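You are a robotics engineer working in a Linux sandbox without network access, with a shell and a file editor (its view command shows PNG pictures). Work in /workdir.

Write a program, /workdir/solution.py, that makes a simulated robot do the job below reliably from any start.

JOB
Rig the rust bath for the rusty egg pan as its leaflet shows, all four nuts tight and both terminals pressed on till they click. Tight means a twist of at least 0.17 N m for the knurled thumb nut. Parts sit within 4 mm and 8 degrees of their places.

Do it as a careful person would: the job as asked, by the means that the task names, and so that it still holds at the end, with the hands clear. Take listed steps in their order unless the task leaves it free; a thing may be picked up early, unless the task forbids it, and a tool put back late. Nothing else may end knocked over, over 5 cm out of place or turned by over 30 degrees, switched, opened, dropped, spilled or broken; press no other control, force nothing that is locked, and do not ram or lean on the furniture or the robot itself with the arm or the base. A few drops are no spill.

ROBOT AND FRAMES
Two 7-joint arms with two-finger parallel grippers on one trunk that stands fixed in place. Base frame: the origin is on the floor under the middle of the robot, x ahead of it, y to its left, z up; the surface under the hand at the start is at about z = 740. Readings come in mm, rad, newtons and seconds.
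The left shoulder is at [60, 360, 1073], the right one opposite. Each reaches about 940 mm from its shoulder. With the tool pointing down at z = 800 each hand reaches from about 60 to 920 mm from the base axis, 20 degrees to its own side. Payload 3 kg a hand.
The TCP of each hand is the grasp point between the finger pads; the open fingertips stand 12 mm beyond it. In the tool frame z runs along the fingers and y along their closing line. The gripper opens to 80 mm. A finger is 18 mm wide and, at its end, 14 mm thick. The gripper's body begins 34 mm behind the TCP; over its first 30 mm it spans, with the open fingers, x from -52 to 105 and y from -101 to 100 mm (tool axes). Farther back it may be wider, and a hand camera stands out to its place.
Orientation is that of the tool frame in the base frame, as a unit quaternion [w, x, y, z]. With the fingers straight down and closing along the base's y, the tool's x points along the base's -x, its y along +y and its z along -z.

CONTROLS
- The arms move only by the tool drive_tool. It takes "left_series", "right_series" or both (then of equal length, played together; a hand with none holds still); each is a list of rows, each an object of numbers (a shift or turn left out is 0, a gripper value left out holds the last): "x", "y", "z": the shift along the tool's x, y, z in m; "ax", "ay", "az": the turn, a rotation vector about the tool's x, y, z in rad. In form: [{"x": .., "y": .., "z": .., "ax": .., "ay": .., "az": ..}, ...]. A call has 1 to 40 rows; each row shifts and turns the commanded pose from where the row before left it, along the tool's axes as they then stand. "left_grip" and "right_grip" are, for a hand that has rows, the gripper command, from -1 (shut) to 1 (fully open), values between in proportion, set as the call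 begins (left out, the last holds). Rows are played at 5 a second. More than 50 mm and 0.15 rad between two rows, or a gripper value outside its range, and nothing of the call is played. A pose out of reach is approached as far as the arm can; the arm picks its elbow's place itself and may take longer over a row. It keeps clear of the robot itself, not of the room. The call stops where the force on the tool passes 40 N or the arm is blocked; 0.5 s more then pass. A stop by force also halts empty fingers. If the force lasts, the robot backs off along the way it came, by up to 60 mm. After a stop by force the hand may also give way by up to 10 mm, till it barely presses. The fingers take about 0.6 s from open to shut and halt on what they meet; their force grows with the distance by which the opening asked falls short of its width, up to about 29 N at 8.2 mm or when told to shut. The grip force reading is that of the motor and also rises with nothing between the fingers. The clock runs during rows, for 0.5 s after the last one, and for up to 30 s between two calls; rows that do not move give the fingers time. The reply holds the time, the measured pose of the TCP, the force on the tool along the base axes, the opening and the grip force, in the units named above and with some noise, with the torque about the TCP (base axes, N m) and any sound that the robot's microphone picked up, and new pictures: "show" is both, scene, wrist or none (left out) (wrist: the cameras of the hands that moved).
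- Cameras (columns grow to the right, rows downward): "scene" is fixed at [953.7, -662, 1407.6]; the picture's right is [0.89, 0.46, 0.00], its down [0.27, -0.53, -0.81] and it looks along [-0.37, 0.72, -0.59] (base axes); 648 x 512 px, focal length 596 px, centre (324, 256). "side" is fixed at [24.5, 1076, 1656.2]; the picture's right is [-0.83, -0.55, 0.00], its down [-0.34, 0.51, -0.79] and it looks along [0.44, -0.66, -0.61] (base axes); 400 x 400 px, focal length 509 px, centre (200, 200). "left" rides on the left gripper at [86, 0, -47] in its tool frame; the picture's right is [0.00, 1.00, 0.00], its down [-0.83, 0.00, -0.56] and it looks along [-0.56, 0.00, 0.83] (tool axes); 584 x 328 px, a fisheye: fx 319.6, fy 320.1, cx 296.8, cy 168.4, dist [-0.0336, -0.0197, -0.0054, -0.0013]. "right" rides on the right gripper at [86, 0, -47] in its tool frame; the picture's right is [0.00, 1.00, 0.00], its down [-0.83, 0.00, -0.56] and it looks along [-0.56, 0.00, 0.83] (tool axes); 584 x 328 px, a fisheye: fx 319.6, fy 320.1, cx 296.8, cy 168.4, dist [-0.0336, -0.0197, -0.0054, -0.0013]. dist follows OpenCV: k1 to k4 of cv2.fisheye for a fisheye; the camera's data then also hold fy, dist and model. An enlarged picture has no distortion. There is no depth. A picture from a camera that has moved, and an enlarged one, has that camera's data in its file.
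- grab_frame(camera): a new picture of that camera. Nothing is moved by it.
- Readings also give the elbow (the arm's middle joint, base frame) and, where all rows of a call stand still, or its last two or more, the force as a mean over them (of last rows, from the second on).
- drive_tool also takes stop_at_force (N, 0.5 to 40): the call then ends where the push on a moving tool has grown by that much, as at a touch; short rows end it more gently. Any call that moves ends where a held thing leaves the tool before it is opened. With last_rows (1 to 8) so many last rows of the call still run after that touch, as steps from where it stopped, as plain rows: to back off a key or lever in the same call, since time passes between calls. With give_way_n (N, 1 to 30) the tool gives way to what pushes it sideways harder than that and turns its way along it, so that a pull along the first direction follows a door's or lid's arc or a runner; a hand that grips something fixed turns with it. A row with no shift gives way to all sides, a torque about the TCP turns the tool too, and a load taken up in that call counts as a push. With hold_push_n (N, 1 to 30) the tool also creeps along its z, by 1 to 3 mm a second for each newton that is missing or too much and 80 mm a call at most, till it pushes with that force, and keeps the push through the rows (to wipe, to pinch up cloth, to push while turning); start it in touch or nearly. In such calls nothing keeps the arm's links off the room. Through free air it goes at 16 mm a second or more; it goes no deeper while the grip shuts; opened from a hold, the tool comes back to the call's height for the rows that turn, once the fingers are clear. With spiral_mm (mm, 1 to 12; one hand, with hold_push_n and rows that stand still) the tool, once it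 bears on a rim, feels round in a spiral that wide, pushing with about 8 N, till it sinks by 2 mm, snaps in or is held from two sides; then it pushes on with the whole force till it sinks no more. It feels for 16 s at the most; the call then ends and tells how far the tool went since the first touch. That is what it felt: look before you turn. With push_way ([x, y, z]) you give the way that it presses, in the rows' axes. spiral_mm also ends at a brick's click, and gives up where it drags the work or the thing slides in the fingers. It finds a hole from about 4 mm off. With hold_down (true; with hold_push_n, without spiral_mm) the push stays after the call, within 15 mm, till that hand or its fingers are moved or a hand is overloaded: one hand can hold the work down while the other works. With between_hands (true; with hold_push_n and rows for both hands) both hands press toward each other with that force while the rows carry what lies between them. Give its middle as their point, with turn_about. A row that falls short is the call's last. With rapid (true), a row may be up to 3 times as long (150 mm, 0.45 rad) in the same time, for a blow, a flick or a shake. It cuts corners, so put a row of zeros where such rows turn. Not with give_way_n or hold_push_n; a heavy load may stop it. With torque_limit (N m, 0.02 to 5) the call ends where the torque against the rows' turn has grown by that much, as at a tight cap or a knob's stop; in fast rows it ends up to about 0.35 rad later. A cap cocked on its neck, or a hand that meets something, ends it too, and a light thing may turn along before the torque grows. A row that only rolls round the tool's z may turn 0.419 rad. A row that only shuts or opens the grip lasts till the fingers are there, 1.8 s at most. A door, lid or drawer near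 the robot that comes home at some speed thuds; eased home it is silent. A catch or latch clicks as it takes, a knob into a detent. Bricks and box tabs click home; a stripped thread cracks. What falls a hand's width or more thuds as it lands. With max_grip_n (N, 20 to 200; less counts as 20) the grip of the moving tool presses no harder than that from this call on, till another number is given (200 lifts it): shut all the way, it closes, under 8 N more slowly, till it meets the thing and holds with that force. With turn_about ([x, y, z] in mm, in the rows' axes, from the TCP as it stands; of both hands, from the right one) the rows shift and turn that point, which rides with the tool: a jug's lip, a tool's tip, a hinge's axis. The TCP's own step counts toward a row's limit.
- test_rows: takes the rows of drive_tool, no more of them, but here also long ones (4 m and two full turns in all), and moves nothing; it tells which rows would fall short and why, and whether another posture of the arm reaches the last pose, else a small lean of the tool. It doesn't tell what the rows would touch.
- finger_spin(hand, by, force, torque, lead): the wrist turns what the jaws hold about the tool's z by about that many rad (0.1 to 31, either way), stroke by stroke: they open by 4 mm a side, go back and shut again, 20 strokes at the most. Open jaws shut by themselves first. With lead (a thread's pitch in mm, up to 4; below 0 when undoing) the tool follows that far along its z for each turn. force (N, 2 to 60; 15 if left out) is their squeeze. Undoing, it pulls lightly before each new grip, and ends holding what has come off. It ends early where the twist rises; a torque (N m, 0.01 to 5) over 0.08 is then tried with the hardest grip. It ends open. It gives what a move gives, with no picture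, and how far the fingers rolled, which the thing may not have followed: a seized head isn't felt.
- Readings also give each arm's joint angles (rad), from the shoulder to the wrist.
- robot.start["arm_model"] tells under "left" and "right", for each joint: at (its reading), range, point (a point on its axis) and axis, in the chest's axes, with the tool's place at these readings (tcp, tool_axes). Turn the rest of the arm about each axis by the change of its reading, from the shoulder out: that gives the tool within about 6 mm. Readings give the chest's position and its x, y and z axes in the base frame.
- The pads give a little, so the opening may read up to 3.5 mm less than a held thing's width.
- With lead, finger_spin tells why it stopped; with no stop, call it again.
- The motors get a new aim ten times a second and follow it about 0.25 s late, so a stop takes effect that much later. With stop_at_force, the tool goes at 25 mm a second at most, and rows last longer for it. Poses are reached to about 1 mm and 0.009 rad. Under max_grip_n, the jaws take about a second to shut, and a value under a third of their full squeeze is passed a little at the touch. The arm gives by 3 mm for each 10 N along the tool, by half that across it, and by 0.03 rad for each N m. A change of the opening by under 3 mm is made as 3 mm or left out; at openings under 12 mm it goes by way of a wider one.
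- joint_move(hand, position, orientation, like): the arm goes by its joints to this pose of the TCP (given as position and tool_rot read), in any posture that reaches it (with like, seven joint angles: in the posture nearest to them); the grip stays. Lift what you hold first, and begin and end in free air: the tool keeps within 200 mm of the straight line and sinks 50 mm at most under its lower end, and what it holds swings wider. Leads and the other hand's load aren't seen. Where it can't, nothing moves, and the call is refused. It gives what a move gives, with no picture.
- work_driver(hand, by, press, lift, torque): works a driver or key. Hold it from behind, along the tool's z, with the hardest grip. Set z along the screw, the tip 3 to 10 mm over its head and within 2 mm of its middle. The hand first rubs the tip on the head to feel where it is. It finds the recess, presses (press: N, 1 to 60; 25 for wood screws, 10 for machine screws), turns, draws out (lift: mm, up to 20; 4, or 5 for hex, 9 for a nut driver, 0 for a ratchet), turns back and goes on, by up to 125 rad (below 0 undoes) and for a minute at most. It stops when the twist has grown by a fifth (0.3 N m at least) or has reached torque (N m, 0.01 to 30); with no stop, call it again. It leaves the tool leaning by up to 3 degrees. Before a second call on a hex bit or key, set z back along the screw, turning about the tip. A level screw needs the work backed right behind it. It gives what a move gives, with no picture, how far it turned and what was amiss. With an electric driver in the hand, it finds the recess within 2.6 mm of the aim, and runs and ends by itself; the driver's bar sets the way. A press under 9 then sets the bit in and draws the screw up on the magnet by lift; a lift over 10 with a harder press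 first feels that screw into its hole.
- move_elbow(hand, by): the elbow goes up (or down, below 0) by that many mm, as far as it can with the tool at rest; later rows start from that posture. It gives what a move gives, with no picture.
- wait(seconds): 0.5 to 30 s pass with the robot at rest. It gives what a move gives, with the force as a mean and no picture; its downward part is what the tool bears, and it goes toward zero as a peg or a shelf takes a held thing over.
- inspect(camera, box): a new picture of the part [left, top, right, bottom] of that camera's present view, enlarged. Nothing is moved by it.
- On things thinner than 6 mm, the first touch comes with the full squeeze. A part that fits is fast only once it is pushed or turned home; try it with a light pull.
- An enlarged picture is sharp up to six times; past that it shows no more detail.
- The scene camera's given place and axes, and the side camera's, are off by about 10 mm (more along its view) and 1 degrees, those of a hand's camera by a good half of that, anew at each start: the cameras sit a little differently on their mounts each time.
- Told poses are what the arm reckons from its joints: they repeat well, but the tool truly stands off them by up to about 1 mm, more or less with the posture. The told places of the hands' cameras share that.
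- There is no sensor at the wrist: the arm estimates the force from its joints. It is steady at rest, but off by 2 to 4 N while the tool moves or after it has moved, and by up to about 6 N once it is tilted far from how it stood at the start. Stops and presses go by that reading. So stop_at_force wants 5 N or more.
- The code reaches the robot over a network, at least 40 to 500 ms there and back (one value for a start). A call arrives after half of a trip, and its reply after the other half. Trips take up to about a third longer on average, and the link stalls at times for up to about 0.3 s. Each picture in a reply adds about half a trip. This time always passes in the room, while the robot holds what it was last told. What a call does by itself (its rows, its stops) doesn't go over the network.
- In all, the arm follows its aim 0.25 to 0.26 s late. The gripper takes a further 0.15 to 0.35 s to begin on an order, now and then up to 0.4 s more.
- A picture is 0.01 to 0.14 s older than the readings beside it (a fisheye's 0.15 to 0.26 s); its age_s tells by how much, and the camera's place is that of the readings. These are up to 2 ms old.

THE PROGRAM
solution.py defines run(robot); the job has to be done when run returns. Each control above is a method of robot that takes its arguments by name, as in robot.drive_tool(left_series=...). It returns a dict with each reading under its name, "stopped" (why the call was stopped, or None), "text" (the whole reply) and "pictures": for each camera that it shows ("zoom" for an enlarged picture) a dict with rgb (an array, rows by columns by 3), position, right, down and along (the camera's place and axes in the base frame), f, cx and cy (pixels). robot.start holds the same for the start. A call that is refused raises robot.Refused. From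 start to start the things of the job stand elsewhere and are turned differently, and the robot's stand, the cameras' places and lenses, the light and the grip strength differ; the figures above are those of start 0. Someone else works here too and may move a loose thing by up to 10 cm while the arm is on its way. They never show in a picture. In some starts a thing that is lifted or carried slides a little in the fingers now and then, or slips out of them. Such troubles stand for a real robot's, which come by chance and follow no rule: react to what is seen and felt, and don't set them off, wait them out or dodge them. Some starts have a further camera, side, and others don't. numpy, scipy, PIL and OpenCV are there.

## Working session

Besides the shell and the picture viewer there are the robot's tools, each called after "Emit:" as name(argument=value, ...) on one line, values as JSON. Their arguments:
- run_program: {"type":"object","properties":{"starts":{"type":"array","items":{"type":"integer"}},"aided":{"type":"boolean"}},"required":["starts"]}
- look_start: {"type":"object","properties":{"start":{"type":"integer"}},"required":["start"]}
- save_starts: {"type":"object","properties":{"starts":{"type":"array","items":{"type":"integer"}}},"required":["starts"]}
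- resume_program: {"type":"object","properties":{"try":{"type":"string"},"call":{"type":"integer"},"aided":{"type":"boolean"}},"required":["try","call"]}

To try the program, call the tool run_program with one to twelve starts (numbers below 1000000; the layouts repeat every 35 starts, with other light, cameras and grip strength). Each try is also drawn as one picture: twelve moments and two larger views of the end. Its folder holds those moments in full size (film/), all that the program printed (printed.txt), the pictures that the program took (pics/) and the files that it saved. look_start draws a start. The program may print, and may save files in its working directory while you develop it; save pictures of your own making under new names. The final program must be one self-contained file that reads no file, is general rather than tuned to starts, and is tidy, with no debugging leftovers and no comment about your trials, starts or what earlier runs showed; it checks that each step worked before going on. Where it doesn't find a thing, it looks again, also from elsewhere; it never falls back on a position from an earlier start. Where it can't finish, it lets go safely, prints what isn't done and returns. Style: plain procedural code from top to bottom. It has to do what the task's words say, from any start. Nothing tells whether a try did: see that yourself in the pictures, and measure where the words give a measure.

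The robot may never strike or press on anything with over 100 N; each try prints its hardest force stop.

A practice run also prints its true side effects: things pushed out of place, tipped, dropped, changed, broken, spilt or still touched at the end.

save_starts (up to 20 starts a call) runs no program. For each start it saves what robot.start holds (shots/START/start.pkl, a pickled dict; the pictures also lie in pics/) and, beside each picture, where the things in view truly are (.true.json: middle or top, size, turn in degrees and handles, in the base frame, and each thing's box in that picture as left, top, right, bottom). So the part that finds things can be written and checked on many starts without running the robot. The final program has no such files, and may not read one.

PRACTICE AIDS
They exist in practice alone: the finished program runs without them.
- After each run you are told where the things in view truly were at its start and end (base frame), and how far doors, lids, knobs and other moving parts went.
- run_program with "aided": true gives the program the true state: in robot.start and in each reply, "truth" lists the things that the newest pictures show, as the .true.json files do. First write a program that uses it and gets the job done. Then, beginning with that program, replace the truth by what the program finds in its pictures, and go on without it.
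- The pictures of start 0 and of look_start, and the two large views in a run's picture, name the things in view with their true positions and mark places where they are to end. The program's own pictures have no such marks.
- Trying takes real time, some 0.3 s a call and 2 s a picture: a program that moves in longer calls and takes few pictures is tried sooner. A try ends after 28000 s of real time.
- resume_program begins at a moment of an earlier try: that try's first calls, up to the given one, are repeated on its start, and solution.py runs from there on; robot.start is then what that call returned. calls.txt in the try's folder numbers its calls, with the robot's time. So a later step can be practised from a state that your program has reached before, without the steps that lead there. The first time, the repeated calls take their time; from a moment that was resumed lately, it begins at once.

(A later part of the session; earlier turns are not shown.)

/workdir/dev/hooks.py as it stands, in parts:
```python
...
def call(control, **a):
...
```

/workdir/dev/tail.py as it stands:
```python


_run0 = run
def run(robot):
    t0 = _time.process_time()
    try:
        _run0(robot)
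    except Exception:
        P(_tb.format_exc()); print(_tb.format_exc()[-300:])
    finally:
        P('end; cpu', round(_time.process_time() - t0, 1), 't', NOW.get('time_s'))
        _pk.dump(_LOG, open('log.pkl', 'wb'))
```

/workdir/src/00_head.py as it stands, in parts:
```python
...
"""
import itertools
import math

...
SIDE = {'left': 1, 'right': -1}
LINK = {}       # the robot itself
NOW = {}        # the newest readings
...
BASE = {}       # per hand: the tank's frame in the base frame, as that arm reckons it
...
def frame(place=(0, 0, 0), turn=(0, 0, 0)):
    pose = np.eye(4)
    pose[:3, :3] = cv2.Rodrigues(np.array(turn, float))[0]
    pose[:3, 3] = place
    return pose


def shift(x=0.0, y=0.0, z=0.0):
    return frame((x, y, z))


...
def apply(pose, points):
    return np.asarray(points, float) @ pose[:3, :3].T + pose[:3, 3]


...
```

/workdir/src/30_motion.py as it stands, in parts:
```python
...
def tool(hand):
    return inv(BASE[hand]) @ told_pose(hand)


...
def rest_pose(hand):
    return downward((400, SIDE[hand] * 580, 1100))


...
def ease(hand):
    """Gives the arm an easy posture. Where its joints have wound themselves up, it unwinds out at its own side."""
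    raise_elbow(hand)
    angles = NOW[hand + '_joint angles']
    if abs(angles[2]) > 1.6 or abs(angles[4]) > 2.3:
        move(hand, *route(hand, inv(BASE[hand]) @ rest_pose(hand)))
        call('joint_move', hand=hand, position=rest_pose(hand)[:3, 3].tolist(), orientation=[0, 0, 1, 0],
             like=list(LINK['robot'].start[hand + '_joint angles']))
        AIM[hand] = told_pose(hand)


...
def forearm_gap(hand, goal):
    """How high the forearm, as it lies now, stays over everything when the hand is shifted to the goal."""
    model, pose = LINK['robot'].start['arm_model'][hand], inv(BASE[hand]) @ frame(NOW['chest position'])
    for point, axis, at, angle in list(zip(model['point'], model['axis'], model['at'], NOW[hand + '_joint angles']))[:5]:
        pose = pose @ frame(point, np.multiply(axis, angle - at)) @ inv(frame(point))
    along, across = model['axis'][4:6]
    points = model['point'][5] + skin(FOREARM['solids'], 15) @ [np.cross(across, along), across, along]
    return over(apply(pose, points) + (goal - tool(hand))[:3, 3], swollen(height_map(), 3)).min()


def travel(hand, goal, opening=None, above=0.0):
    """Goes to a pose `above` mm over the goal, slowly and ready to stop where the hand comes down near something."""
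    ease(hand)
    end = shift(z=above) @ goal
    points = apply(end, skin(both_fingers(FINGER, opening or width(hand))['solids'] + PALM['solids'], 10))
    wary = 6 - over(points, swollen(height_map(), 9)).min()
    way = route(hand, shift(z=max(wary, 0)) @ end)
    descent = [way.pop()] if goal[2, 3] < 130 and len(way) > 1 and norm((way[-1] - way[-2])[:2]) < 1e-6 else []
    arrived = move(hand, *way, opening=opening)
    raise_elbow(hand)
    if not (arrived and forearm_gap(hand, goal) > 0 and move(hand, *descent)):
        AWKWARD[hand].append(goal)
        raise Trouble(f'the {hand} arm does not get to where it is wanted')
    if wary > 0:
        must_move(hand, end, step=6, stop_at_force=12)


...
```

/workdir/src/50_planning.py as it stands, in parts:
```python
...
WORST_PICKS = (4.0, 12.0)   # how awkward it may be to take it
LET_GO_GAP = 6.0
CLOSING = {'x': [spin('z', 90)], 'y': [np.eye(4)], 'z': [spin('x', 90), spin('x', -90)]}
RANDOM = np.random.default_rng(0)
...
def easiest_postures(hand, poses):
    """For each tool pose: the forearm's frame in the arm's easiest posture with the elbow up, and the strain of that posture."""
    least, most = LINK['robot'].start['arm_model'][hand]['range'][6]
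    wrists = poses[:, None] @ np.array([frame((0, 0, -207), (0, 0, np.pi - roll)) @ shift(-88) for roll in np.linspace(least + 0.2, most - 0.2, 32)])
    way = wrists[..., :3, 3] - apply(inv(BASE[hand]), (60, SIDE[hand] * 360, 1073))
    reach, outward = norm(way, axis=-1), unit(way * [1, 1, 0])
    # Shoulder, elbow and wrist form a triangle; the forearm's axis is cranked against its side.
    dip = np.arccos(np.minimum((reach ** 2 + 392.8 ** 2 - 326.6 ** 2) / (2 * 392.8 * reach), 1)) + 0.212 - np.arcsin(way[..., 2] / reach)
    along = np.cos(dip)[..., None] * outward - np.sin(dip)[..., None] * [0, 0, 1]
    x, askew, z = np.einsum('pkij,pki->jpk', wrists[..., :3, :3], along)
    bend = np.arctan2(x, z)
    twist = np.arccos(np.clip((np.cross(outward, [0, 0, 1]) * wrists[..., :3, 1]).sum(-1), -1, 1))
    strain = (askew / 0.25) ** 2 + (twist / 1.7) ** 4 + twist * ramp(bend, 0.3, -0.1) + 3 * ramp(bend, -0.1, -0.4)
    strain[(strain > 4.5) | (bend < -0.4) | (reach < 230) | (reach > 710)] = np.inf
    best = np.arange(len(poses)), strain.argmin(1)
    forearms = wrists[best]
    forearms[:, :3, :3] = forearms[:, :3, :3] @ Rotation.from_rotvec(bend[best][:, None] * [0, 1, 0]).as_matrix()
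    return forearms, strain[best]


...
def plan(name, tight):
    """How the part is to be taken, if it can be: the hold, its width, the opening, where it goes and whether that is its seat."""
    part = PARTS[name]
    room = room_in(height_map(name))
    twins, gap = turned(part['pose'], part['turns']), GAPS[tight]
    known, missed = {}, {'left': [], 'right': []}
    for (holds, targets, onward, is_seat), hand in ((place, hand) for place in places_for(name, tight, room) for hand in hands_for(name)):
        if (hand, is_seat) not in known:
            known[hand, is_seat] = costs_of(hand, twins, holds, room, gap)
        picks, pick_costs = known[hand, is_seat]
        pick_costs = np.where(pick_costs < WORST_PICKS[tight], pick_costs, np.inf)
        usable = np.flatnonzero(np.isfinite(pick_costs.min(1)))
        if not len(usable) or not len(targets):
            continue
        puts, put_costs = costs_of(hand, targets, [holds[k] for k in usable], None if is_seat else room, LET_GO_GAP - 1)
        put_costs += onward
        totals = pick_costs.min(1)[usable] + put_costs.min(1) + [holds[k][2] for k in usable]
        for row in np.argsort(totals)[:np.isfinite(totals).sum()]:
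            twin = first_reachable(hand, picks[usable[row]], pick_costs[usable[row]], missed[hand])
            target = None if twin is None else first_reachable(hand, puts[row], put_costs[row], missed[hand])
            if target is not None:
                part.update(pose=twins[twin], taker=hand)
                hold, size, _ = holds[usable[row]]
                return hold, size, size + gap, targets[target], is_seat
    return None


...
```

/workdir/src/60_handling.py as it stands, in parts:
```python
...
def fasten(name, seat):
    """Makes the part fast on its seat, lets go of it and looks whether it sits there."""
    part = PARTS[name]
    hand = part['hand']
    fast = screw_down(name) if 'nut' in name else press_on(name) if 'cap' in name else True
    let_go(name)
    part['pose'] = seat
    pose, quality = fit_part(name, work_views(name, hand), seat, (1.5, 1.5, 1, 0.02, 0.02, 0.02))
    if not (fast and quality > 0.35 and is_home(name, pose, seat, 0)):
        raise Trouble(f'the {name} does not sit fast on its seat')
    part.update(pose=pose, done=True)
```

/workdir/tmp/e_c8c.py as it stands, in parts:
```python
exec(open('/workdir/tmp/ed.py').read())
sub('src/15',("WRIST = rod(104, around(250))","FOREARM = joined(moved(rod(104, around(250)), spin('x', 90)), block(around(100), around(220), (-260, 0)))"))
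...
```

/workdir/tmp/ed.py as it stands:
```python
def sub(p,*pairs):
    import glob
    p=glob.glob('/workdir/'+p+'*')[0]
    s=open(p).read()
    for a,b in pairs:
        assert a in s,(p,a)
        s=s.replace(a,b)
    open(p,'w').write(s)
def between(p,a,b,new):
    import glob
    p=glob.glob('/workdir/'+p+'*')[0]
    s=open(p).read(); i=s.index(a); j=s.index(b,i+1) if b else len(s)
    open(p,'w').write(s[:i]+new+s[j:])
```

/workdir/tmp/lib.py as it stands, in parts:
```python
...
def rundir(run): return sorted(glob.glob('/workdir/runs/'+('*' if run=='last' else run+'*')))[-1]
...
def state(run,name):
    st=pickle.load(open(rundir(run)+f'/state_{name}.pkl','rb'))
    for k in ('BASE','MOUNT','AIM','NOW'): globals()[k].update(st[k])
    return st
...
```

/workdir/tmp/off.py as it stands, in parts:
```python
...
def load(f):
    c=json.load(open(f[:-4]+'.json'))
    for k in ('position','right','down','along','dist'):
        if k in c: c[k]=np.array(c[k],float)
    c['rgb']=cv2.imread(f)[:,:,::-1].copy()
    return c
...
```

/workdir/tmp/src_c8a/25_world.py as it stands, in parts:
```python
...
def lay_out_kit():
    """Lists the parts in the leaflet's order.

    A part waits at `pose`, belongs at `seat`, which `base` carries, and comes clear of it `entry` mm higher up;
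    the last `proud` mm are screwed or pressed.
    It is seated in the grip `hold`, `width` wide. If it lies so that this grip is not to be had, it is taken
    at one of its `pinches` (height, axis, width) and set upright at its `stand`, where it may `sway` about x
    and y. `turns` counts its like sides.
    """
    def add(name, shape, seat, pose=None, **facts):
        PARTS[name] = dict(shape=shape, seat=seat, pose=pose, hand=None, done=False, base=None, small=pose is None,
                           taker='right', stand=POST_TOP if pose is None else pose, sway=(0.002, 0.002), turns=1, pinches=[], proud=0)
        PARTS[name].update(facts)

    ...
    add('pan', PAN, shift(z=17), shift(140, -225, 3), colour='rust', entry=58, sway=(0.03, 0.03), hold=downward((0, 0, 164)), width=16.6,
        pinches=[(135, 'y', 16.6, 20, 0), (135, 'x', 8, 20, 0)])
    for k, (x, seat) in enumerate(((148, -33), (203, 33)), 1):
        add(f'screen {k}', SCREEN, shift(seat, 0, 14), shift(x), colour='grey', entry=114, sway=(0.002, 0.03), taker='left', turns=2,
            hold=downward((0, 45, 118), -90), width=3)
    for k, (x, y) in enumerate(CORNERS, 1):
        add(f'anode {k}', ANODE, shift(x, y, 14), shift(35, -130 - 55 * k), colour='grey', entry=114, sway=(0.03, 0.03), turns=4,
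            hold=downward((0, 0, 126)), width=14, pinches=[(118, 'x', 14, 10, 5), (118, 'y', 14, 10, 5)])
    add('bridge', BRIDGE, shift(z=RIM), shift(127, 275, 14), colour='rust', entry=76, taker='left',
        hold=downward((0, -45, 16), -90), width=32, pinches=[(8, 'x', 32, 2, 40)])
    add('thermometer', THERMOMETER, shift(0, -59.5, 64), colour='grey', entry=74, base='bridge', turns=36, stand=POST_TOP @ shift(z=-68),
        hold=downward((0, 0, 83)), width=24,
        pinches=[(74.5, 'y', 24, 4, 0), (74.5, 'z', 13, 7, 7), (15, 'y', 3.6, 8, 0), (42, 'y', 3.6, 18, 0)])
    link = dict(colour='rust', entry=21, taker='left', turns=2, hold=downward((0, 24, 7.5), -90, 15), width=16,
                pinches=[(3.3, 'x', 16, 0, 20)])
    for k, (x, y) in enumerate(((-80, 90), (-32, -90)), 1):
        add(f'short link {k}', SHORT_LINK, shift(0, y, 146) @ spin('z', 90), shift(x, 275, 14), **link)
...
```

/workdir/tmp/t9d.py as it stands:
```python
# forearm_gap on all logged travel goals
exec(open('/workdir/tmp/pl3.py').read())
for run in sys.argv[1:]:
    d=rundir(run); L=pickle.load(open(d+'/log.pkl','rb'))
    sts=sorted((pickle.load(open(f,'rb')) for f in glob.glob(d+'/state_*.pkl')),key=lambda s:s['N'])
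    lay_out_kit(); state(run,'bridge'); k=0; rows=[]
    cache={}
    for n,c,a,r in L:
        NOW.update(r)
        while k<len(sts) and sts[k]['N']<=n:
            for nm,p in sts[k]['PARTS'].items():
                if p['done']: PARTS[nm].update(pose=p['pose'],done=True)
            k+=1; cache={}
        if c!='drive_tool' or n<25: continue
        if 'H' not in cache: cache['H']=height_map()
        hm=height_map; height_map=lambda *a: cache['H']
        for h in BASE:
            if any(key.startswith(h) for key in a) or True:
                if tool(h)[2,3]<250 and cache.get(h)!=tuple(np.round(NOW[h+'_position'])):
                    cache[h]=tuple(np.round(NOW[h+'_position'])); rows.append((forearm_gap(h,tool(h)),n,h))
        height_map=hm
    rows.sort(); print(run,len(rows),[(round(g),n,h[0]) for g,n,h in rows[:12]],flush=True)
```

```bash
cd /workdir && python3 - <<'E'
exec(open('/workdir/tmp/ed.py').read())
sub('src/30',("    along, across = model['axis'][4:6]\n","    along, across = np.multiply(model['axis'][4], -SIDE[hand]), model['axis'][5]\n"))
sub('src/50',("""    wrists = poses[:, None] @ np.array([frame((0, 0, -207), (0, 0, np.pi - roll)) @ shift(-88) for roll in np.linspace(least + 0.2, most - 0.2, 32)])
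""","""    rolls = SIDE[hand] * np.linspace(least + 0.2, most - 0.2, 32)
    wrists = poses[:, None] @ np.array([frame((0, 0, -207), (0, 0, np.pi + roll)) @ shift(-88) for roll in rolls])
"""))
E
cat > tmp/t9e.py <<'E'
# strain model vs logged postures
exec(open('/workdir/tmp/pl3.py').read())
def fk(hand,k):
    model, pose = LINK['robot'].start['arm_model'][hand], inv(BASE[hand]) @ frame(NOW['chest position'])
    for point, axis, at, angle in list(zip(model['point'], model['axis'], model['at'], NOW[hand + '_joint angles']))[:k]:
        pose = pose @ frame(point, np.multiply(axis, angle - at)) @ inv(frame(point))
    return pose,model
for run in sys.argv[1:]:
    d=rundir(run); L=pickle.load(open(d+'/log.pkl','rb')); lay_out_kit(); state(run,'bridge'); R={'left':[],'right':[]}; last={}
    for n,c,a,r in L:
        NOW.update(r)
        if c!='drive_tool' or n<25: continue
        for h in BASE:
            if last.get(h)==tuple(np.round(NOW[h+'_position'],-1)): continue
            last[h]=tuple(np.round(NOW[h+'_position'],-1))
            T,m=fk(h,5); W=apply(T,m['point'][5]); q7=NOW[h+'_joint angles'][6]
            W2=(tool(h)@frame((0,0,-207),(0,0,np.pi+SIDE[h]*q7))@shift(-88))[:3,3]
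            F,s=easiest_postures(h,tool(h)[None]); along=T[:3,:3]@np.multiply(m['axis'][4],-SIDE[h])
            R[h].append((norm(W-W2),norm(W-F[0,:3,3]),np.degrees(np.arccos(np.clip(along@F[0,:3,2],-1,1))),min(s[0],9),n))
    for h in R:
        A=np.array(R[h]); print(run,h,len(A),'median',np.median(A[:,:4],0),'p95',np.percentile(A[:,:4],95,axis=0),'inf at',A[A[:,3]>8,4].astype(int)[:14])
E
(timeout 500 python3 tmp/t9e.py 026_start57 026_start47 026_start48 026_start49 026_start51 026_start52 026_start53 026_start56 026_start58 > tmp/o1.txt &); timeout 500 python3 tmp/t9d.py 026_start57 026_start47 026_start48 026_start49 026_start51 026_start52 026_start53 026_start56 026_start58; cat tmp/o1.txt
```

```text
026_start57 344 [(1, 883, 'r'), (3, 882, 'r'), (7, 884, 'r'), (11, 880, 'r'), (16, 878, 'r'), (40, 944, 'r'), (45, 943, 'r'), (48, 987, 'r'), (50, 942, 'r'), (51, 886, 'r'), (54, 939, 'r'), (54, 941, 'r')]
026_start47 316 [(-5, 545, 'r'), (12, 306, 'r'), (14, 305, 'r'), (19, 304, 'r'), (22, 682, 'r'), (26, 681, 'r'), (27, 605, 'l'), (28, 596, 'l'), (30, 678, 'r'), (31, 601, 'l'), (32, 604, 'l'), (35, 603, 'l')]
026_start48 271 [(10, 612, 'r'), (43, 424, 'r'), (45, 610, 'r'), (54, 614, 'r'), (77, 422, 'r'), (81, 609, 'r'), (87, 426, 'r'), (94, 50, 'l'), (103, 689, 'r'), (105, 582, 'r'), (108, 608, 'r'), (109, 647, 'r')]
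026_start49 270 [(79, 569, 'r'), (79, 570, 'r'), (85, 50, 'l'), (96, 621, 'r'), (97, 272, 'r'), (100, 307, 'r'), (100, 308, 'r'), (104, 411, 'l'), (104, 410, 'l'), (109, 610, 'r'), (113, 105, 'r'), (113, 567, 'r')]
026_start51 252 [(23, 571, 'r'), (27, 570, 'r'), (33, 567, 'r'), (58, 566, 'r'), (74, 573, 'r'), (80, 456, 'r'), (87, 50, 'l'), (103, 613, 'r'), (104, 367, 'l'), (114, 105, 'r'), (118, 104, 'r'), (123, 48, 'l')]
026_start52 292 [(6, 674, 'r'), (32, 546, 'r'), (40, 632, 'r'), (40, 633, 'r'), (40, 672, 'r'), (45, 430, 'r'), (45, 631, 'r'), (47, 630, 'r'), (50, 628, 'r'), (50, 676, 'r'), (75, 579, 'r'), (75, 580, 'r')]
026_start53 326 [(32, 582, 'r'), (36, 675, 'r'), (36, 674, 'r'), (38, 581, 'r'), (40, 578, 'r'), (41, 580, 'r'), (52, 491, 'r'), (65, 329, 'r'), (66, 328, 'r'), (71, 327, 'r'), (73, 672, 'r'), (76, 520, 'r')]
026_start56 244 [(51, 468, 'r'), (86, 466, 'r'), (86, 50, 'l'), (94, 351, 'l'), (95, 373, 'l'), (95, 470, 'r'), (100, 561, 'r'), (100, 560, 'r'), (101, 602, 'r'), (102, 272, 'r'), (103, 499, 'r'), (105, 559, 'r')]
026_start58 357 [(8, 807, 'r'), (9, 806, 'r'), (13, 805, 'r'), (17, 802, 'r'), (57, 540, 'r'), (57, 539, 'r'), (58, 264, 'r'), (62, 538, 'r'), (63, 808, 'r'), (65, 537, 'r'), (65, 535, 'r'), (71, 801, 'r')]
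026_start57 left 163 median [ 0.5  16.    7.77  0.02] p95 [ 0.94 59.27 37.27  0.08] inf at []
026_start57 right 249 median [0.57 8.76 4.2  0.02] p95 [ 1.06 36.04 23.35  0.12] inf at [874]
026_start47 left 109 median [ 0.44 13.52  6.23  0.02] p95 [ 0.95 55.56 29.46  0.68] inf at []
026_start47 right 214 median [0.53 7.4  3.31 0.02] p95 [ 1.05 28.64 15.41  1.  ] inf at []
026_start48 left 81 median [ 0.58 18.94  9.8   0.03] p95 [ 1.01 60.39 32.26  0.08] inf at []
026_start48 right 208 median [0.57 5.91 2.7  0.02] p95 [ 1.08 20.49  8.4   0.48] inf at []
026_start49 left 84 median [ 0.44 18.52  8.48  0.04] p95 [ 0.94 73.55 30.99  0.09] inf at []
026_start49 right 191 median [0.49 7.5  3.39 0.03] p95 [ 1.04 62.64 31.82  0.32] inf at []
026_start51 left 78 median [ 0.52 14.76  6.68  0.02] p95 [ 0.97 45.55 14.    0.06] inf at []
026_start51 right 202 median [0.53 7.36 3.4  0.03] p95 [ 1.07 26.13 15.36  0.26] inf at []
026_start52 left 79 median [ 0.53 11.76  6.08  0.03] p95 [ 0.97 41.75 13.77  0.09] inf at []
026_start52 right 210 median [0.54 5.71 2.7  0.03] p95 [ 1.04 49.25 36.9   1.99] inf at [227]
026_start53 left 73 median [ 0.61 16.48  7.56  0.03] p95 [ 0.99 70.87 30.89  0.1 ] inf at []
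026_start53 right 254 median [0.54 6.48 2.69 0.03] p95 [ 1.02 27.54 12.65  0.57] inf at []
026_start56 left 83 median [ 0.49 16.69  6.84  0.02] p95 [ 1.16 62.41 22.26  0.06] inf at []
026_start56 right 174 median [0.57 5.45 2.65 0.03] p95 [ 1.1  27.58 12.28  0.48] inf at []
026_start58 left 94 median [ 0.46 17.92  7.33  0.03] p95 [ 0.89 67.2  30.68  2.  ] inf at []
026_start58 right 275 median [0.53 5.89 3.39 0.03] p95 [ 1.02 28.78 11.05  1.12] inf at []
```

```bash
cd /workdir && python3 - <<'E'
exec(open('/workdir/tmp/ed.py').read())
sub('src/00',("import itertools\n","import contextlib\nimport itertools\n"))
sub('src/30',("forearm_gap(hand, goal) > 0 and","forearm_gap(hand, goal) > 5 and"),
("""        call('joint_move', hand=hand, position=rest_pose(hand)[:3, 3].tolist(), orientation=[0, 0, 1, 0],
             like=list(LINK['robot'].start[hand + '_joint angles']))
""","""        with contextlib.suppress(LINK['robot'].Refused):
            call('joint_move', hand=hand, position=rest_pose(hand)[:3, 3].tolist(), orientation=[0, 0, 1, 0],
                 like=[float(angle) for angle in LINK['robot'].start['arm_model'][hand]['at']])
"""))
sub('src/25',("turns=1, pinches=[], proud=0)","turns=1, pinches=[], proud=0, slack=6)"),
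("colour='rust', entry=76, taker='left',","colour='rust', entry=76, taker='left', slack=3.5,"),
("    It is seated in the grip `hold`, `width` wide. If","    It is seated in the grip `hold`, `width` wide, and let go by opening `slack` wider. If"))
sub('src/50',("LET_GO_GAP = 6.0\n",""),("LET_GO_GAP - 1","part['slack'] - 1"))
sub('src/60',("LET_GO_GAP","part['slack']"),("fast and quality > 0.35","fast and quality > 0.25"))
sub('src/70',("LET_GO_GAP","part['slack']"))
E
grep -n "LET_GO" src/* dev/hooks.py; (timeout 570 python3 tmp/mc.py thermometer 50 1 > tmp/o1.txt 2>&1 &); timeout 570 python3 tmp/mc.py "black cap" 50 2; sleep 5; cat tmp/o1.txt
```

```text
drag [ 122. -131.] [ 0.86 -0.52  0.  ] [550.  36.]
NONE [140. 107.] [-0.13  0.99  0.  ] [553.   8.]
drag [  -6. -154.] [-0.18 -0.98  0.  ] [456. 137.]
thermometer Counter({'easy': 47, 'tight': 3})
```

```bash
cd /workdir; ps aux | grep mc.py | grep -v grep | wc -l; grep -n "slack\|suppress\|forearm_gap(hand, goal) >\|quality > 0.25" src/* | cut -c1-190; cat tmp/o1.txt; ls -la solution.py tmp/mc_*.pkl
```

```text
0
src/25_world.py:32:    It is seated in the grip `hold`, `width` wide, and let go by opening `slack` wider. If it lies so that this grip is not to be had, it is taken
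src/25_world.py:38:                           taker='right', stand=POST_TOP if pose is None else pose, sway=(0.002, 0.002), turns=1, pinches=[], proud=0, slack=6)
src/25_world.py:52:    add('bridge', BRIDGE, shift(z=RIM), shift(127, 275, 14), colour='rust', entry=76, taker='left', slack=3.5,
src/30_motion.py:117:        with contextlib.suppress(LINK['robot'].Refused):
src/30_motion.py:155:    if not (arrived and forearm_gap(hand, goal) > 5 and move(hand, *descent)):
src/50_planning.py:150:        puts, put_costs = costs_of(hand, targets, [holds[k] for k in usable], None if is_seat else room, part['slack'] - 1)
src/60_handling.py:39:    if quality > 0.25:
src/60_handling.py:82:    set_opening(hand, max(part['size'], width(hand)) + part['slack'])
src/60_handling.py:251:    if not (fast and quality > 0.25 and is_home(name, pose, seat, 0)):
src/70_job.py:58:        set_opening(hand, max(width(hand), part.get('size', 0)) + part['slack'])
thermometer Counter({'easy': 47, 'tight': 3})
-rw-r--r-- 1 agent agent 85777 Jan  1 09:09 solution.py
-rw-r--r-- 1 agent agent 25843 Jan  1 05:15 tmp/mc_bla.pkl
-rw-r--r-- 1 agent agent 30995 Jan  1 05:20 tmp/mc_nut.pkl
-rw-r--r-- 1 agent agent 12989 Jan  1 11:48 tmp/mc_the.pkl
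```

```bash
cd /workdir && cp -r src tmp/src_c9a && ./build.py dev ovq=0.3 ovs=0 && python3 -m pyflakes solution.py 2>/dev/null | head; df -h /workdir | tail -1
```

```text
/dev/vda        252G  5.8G   76G   8% /
```

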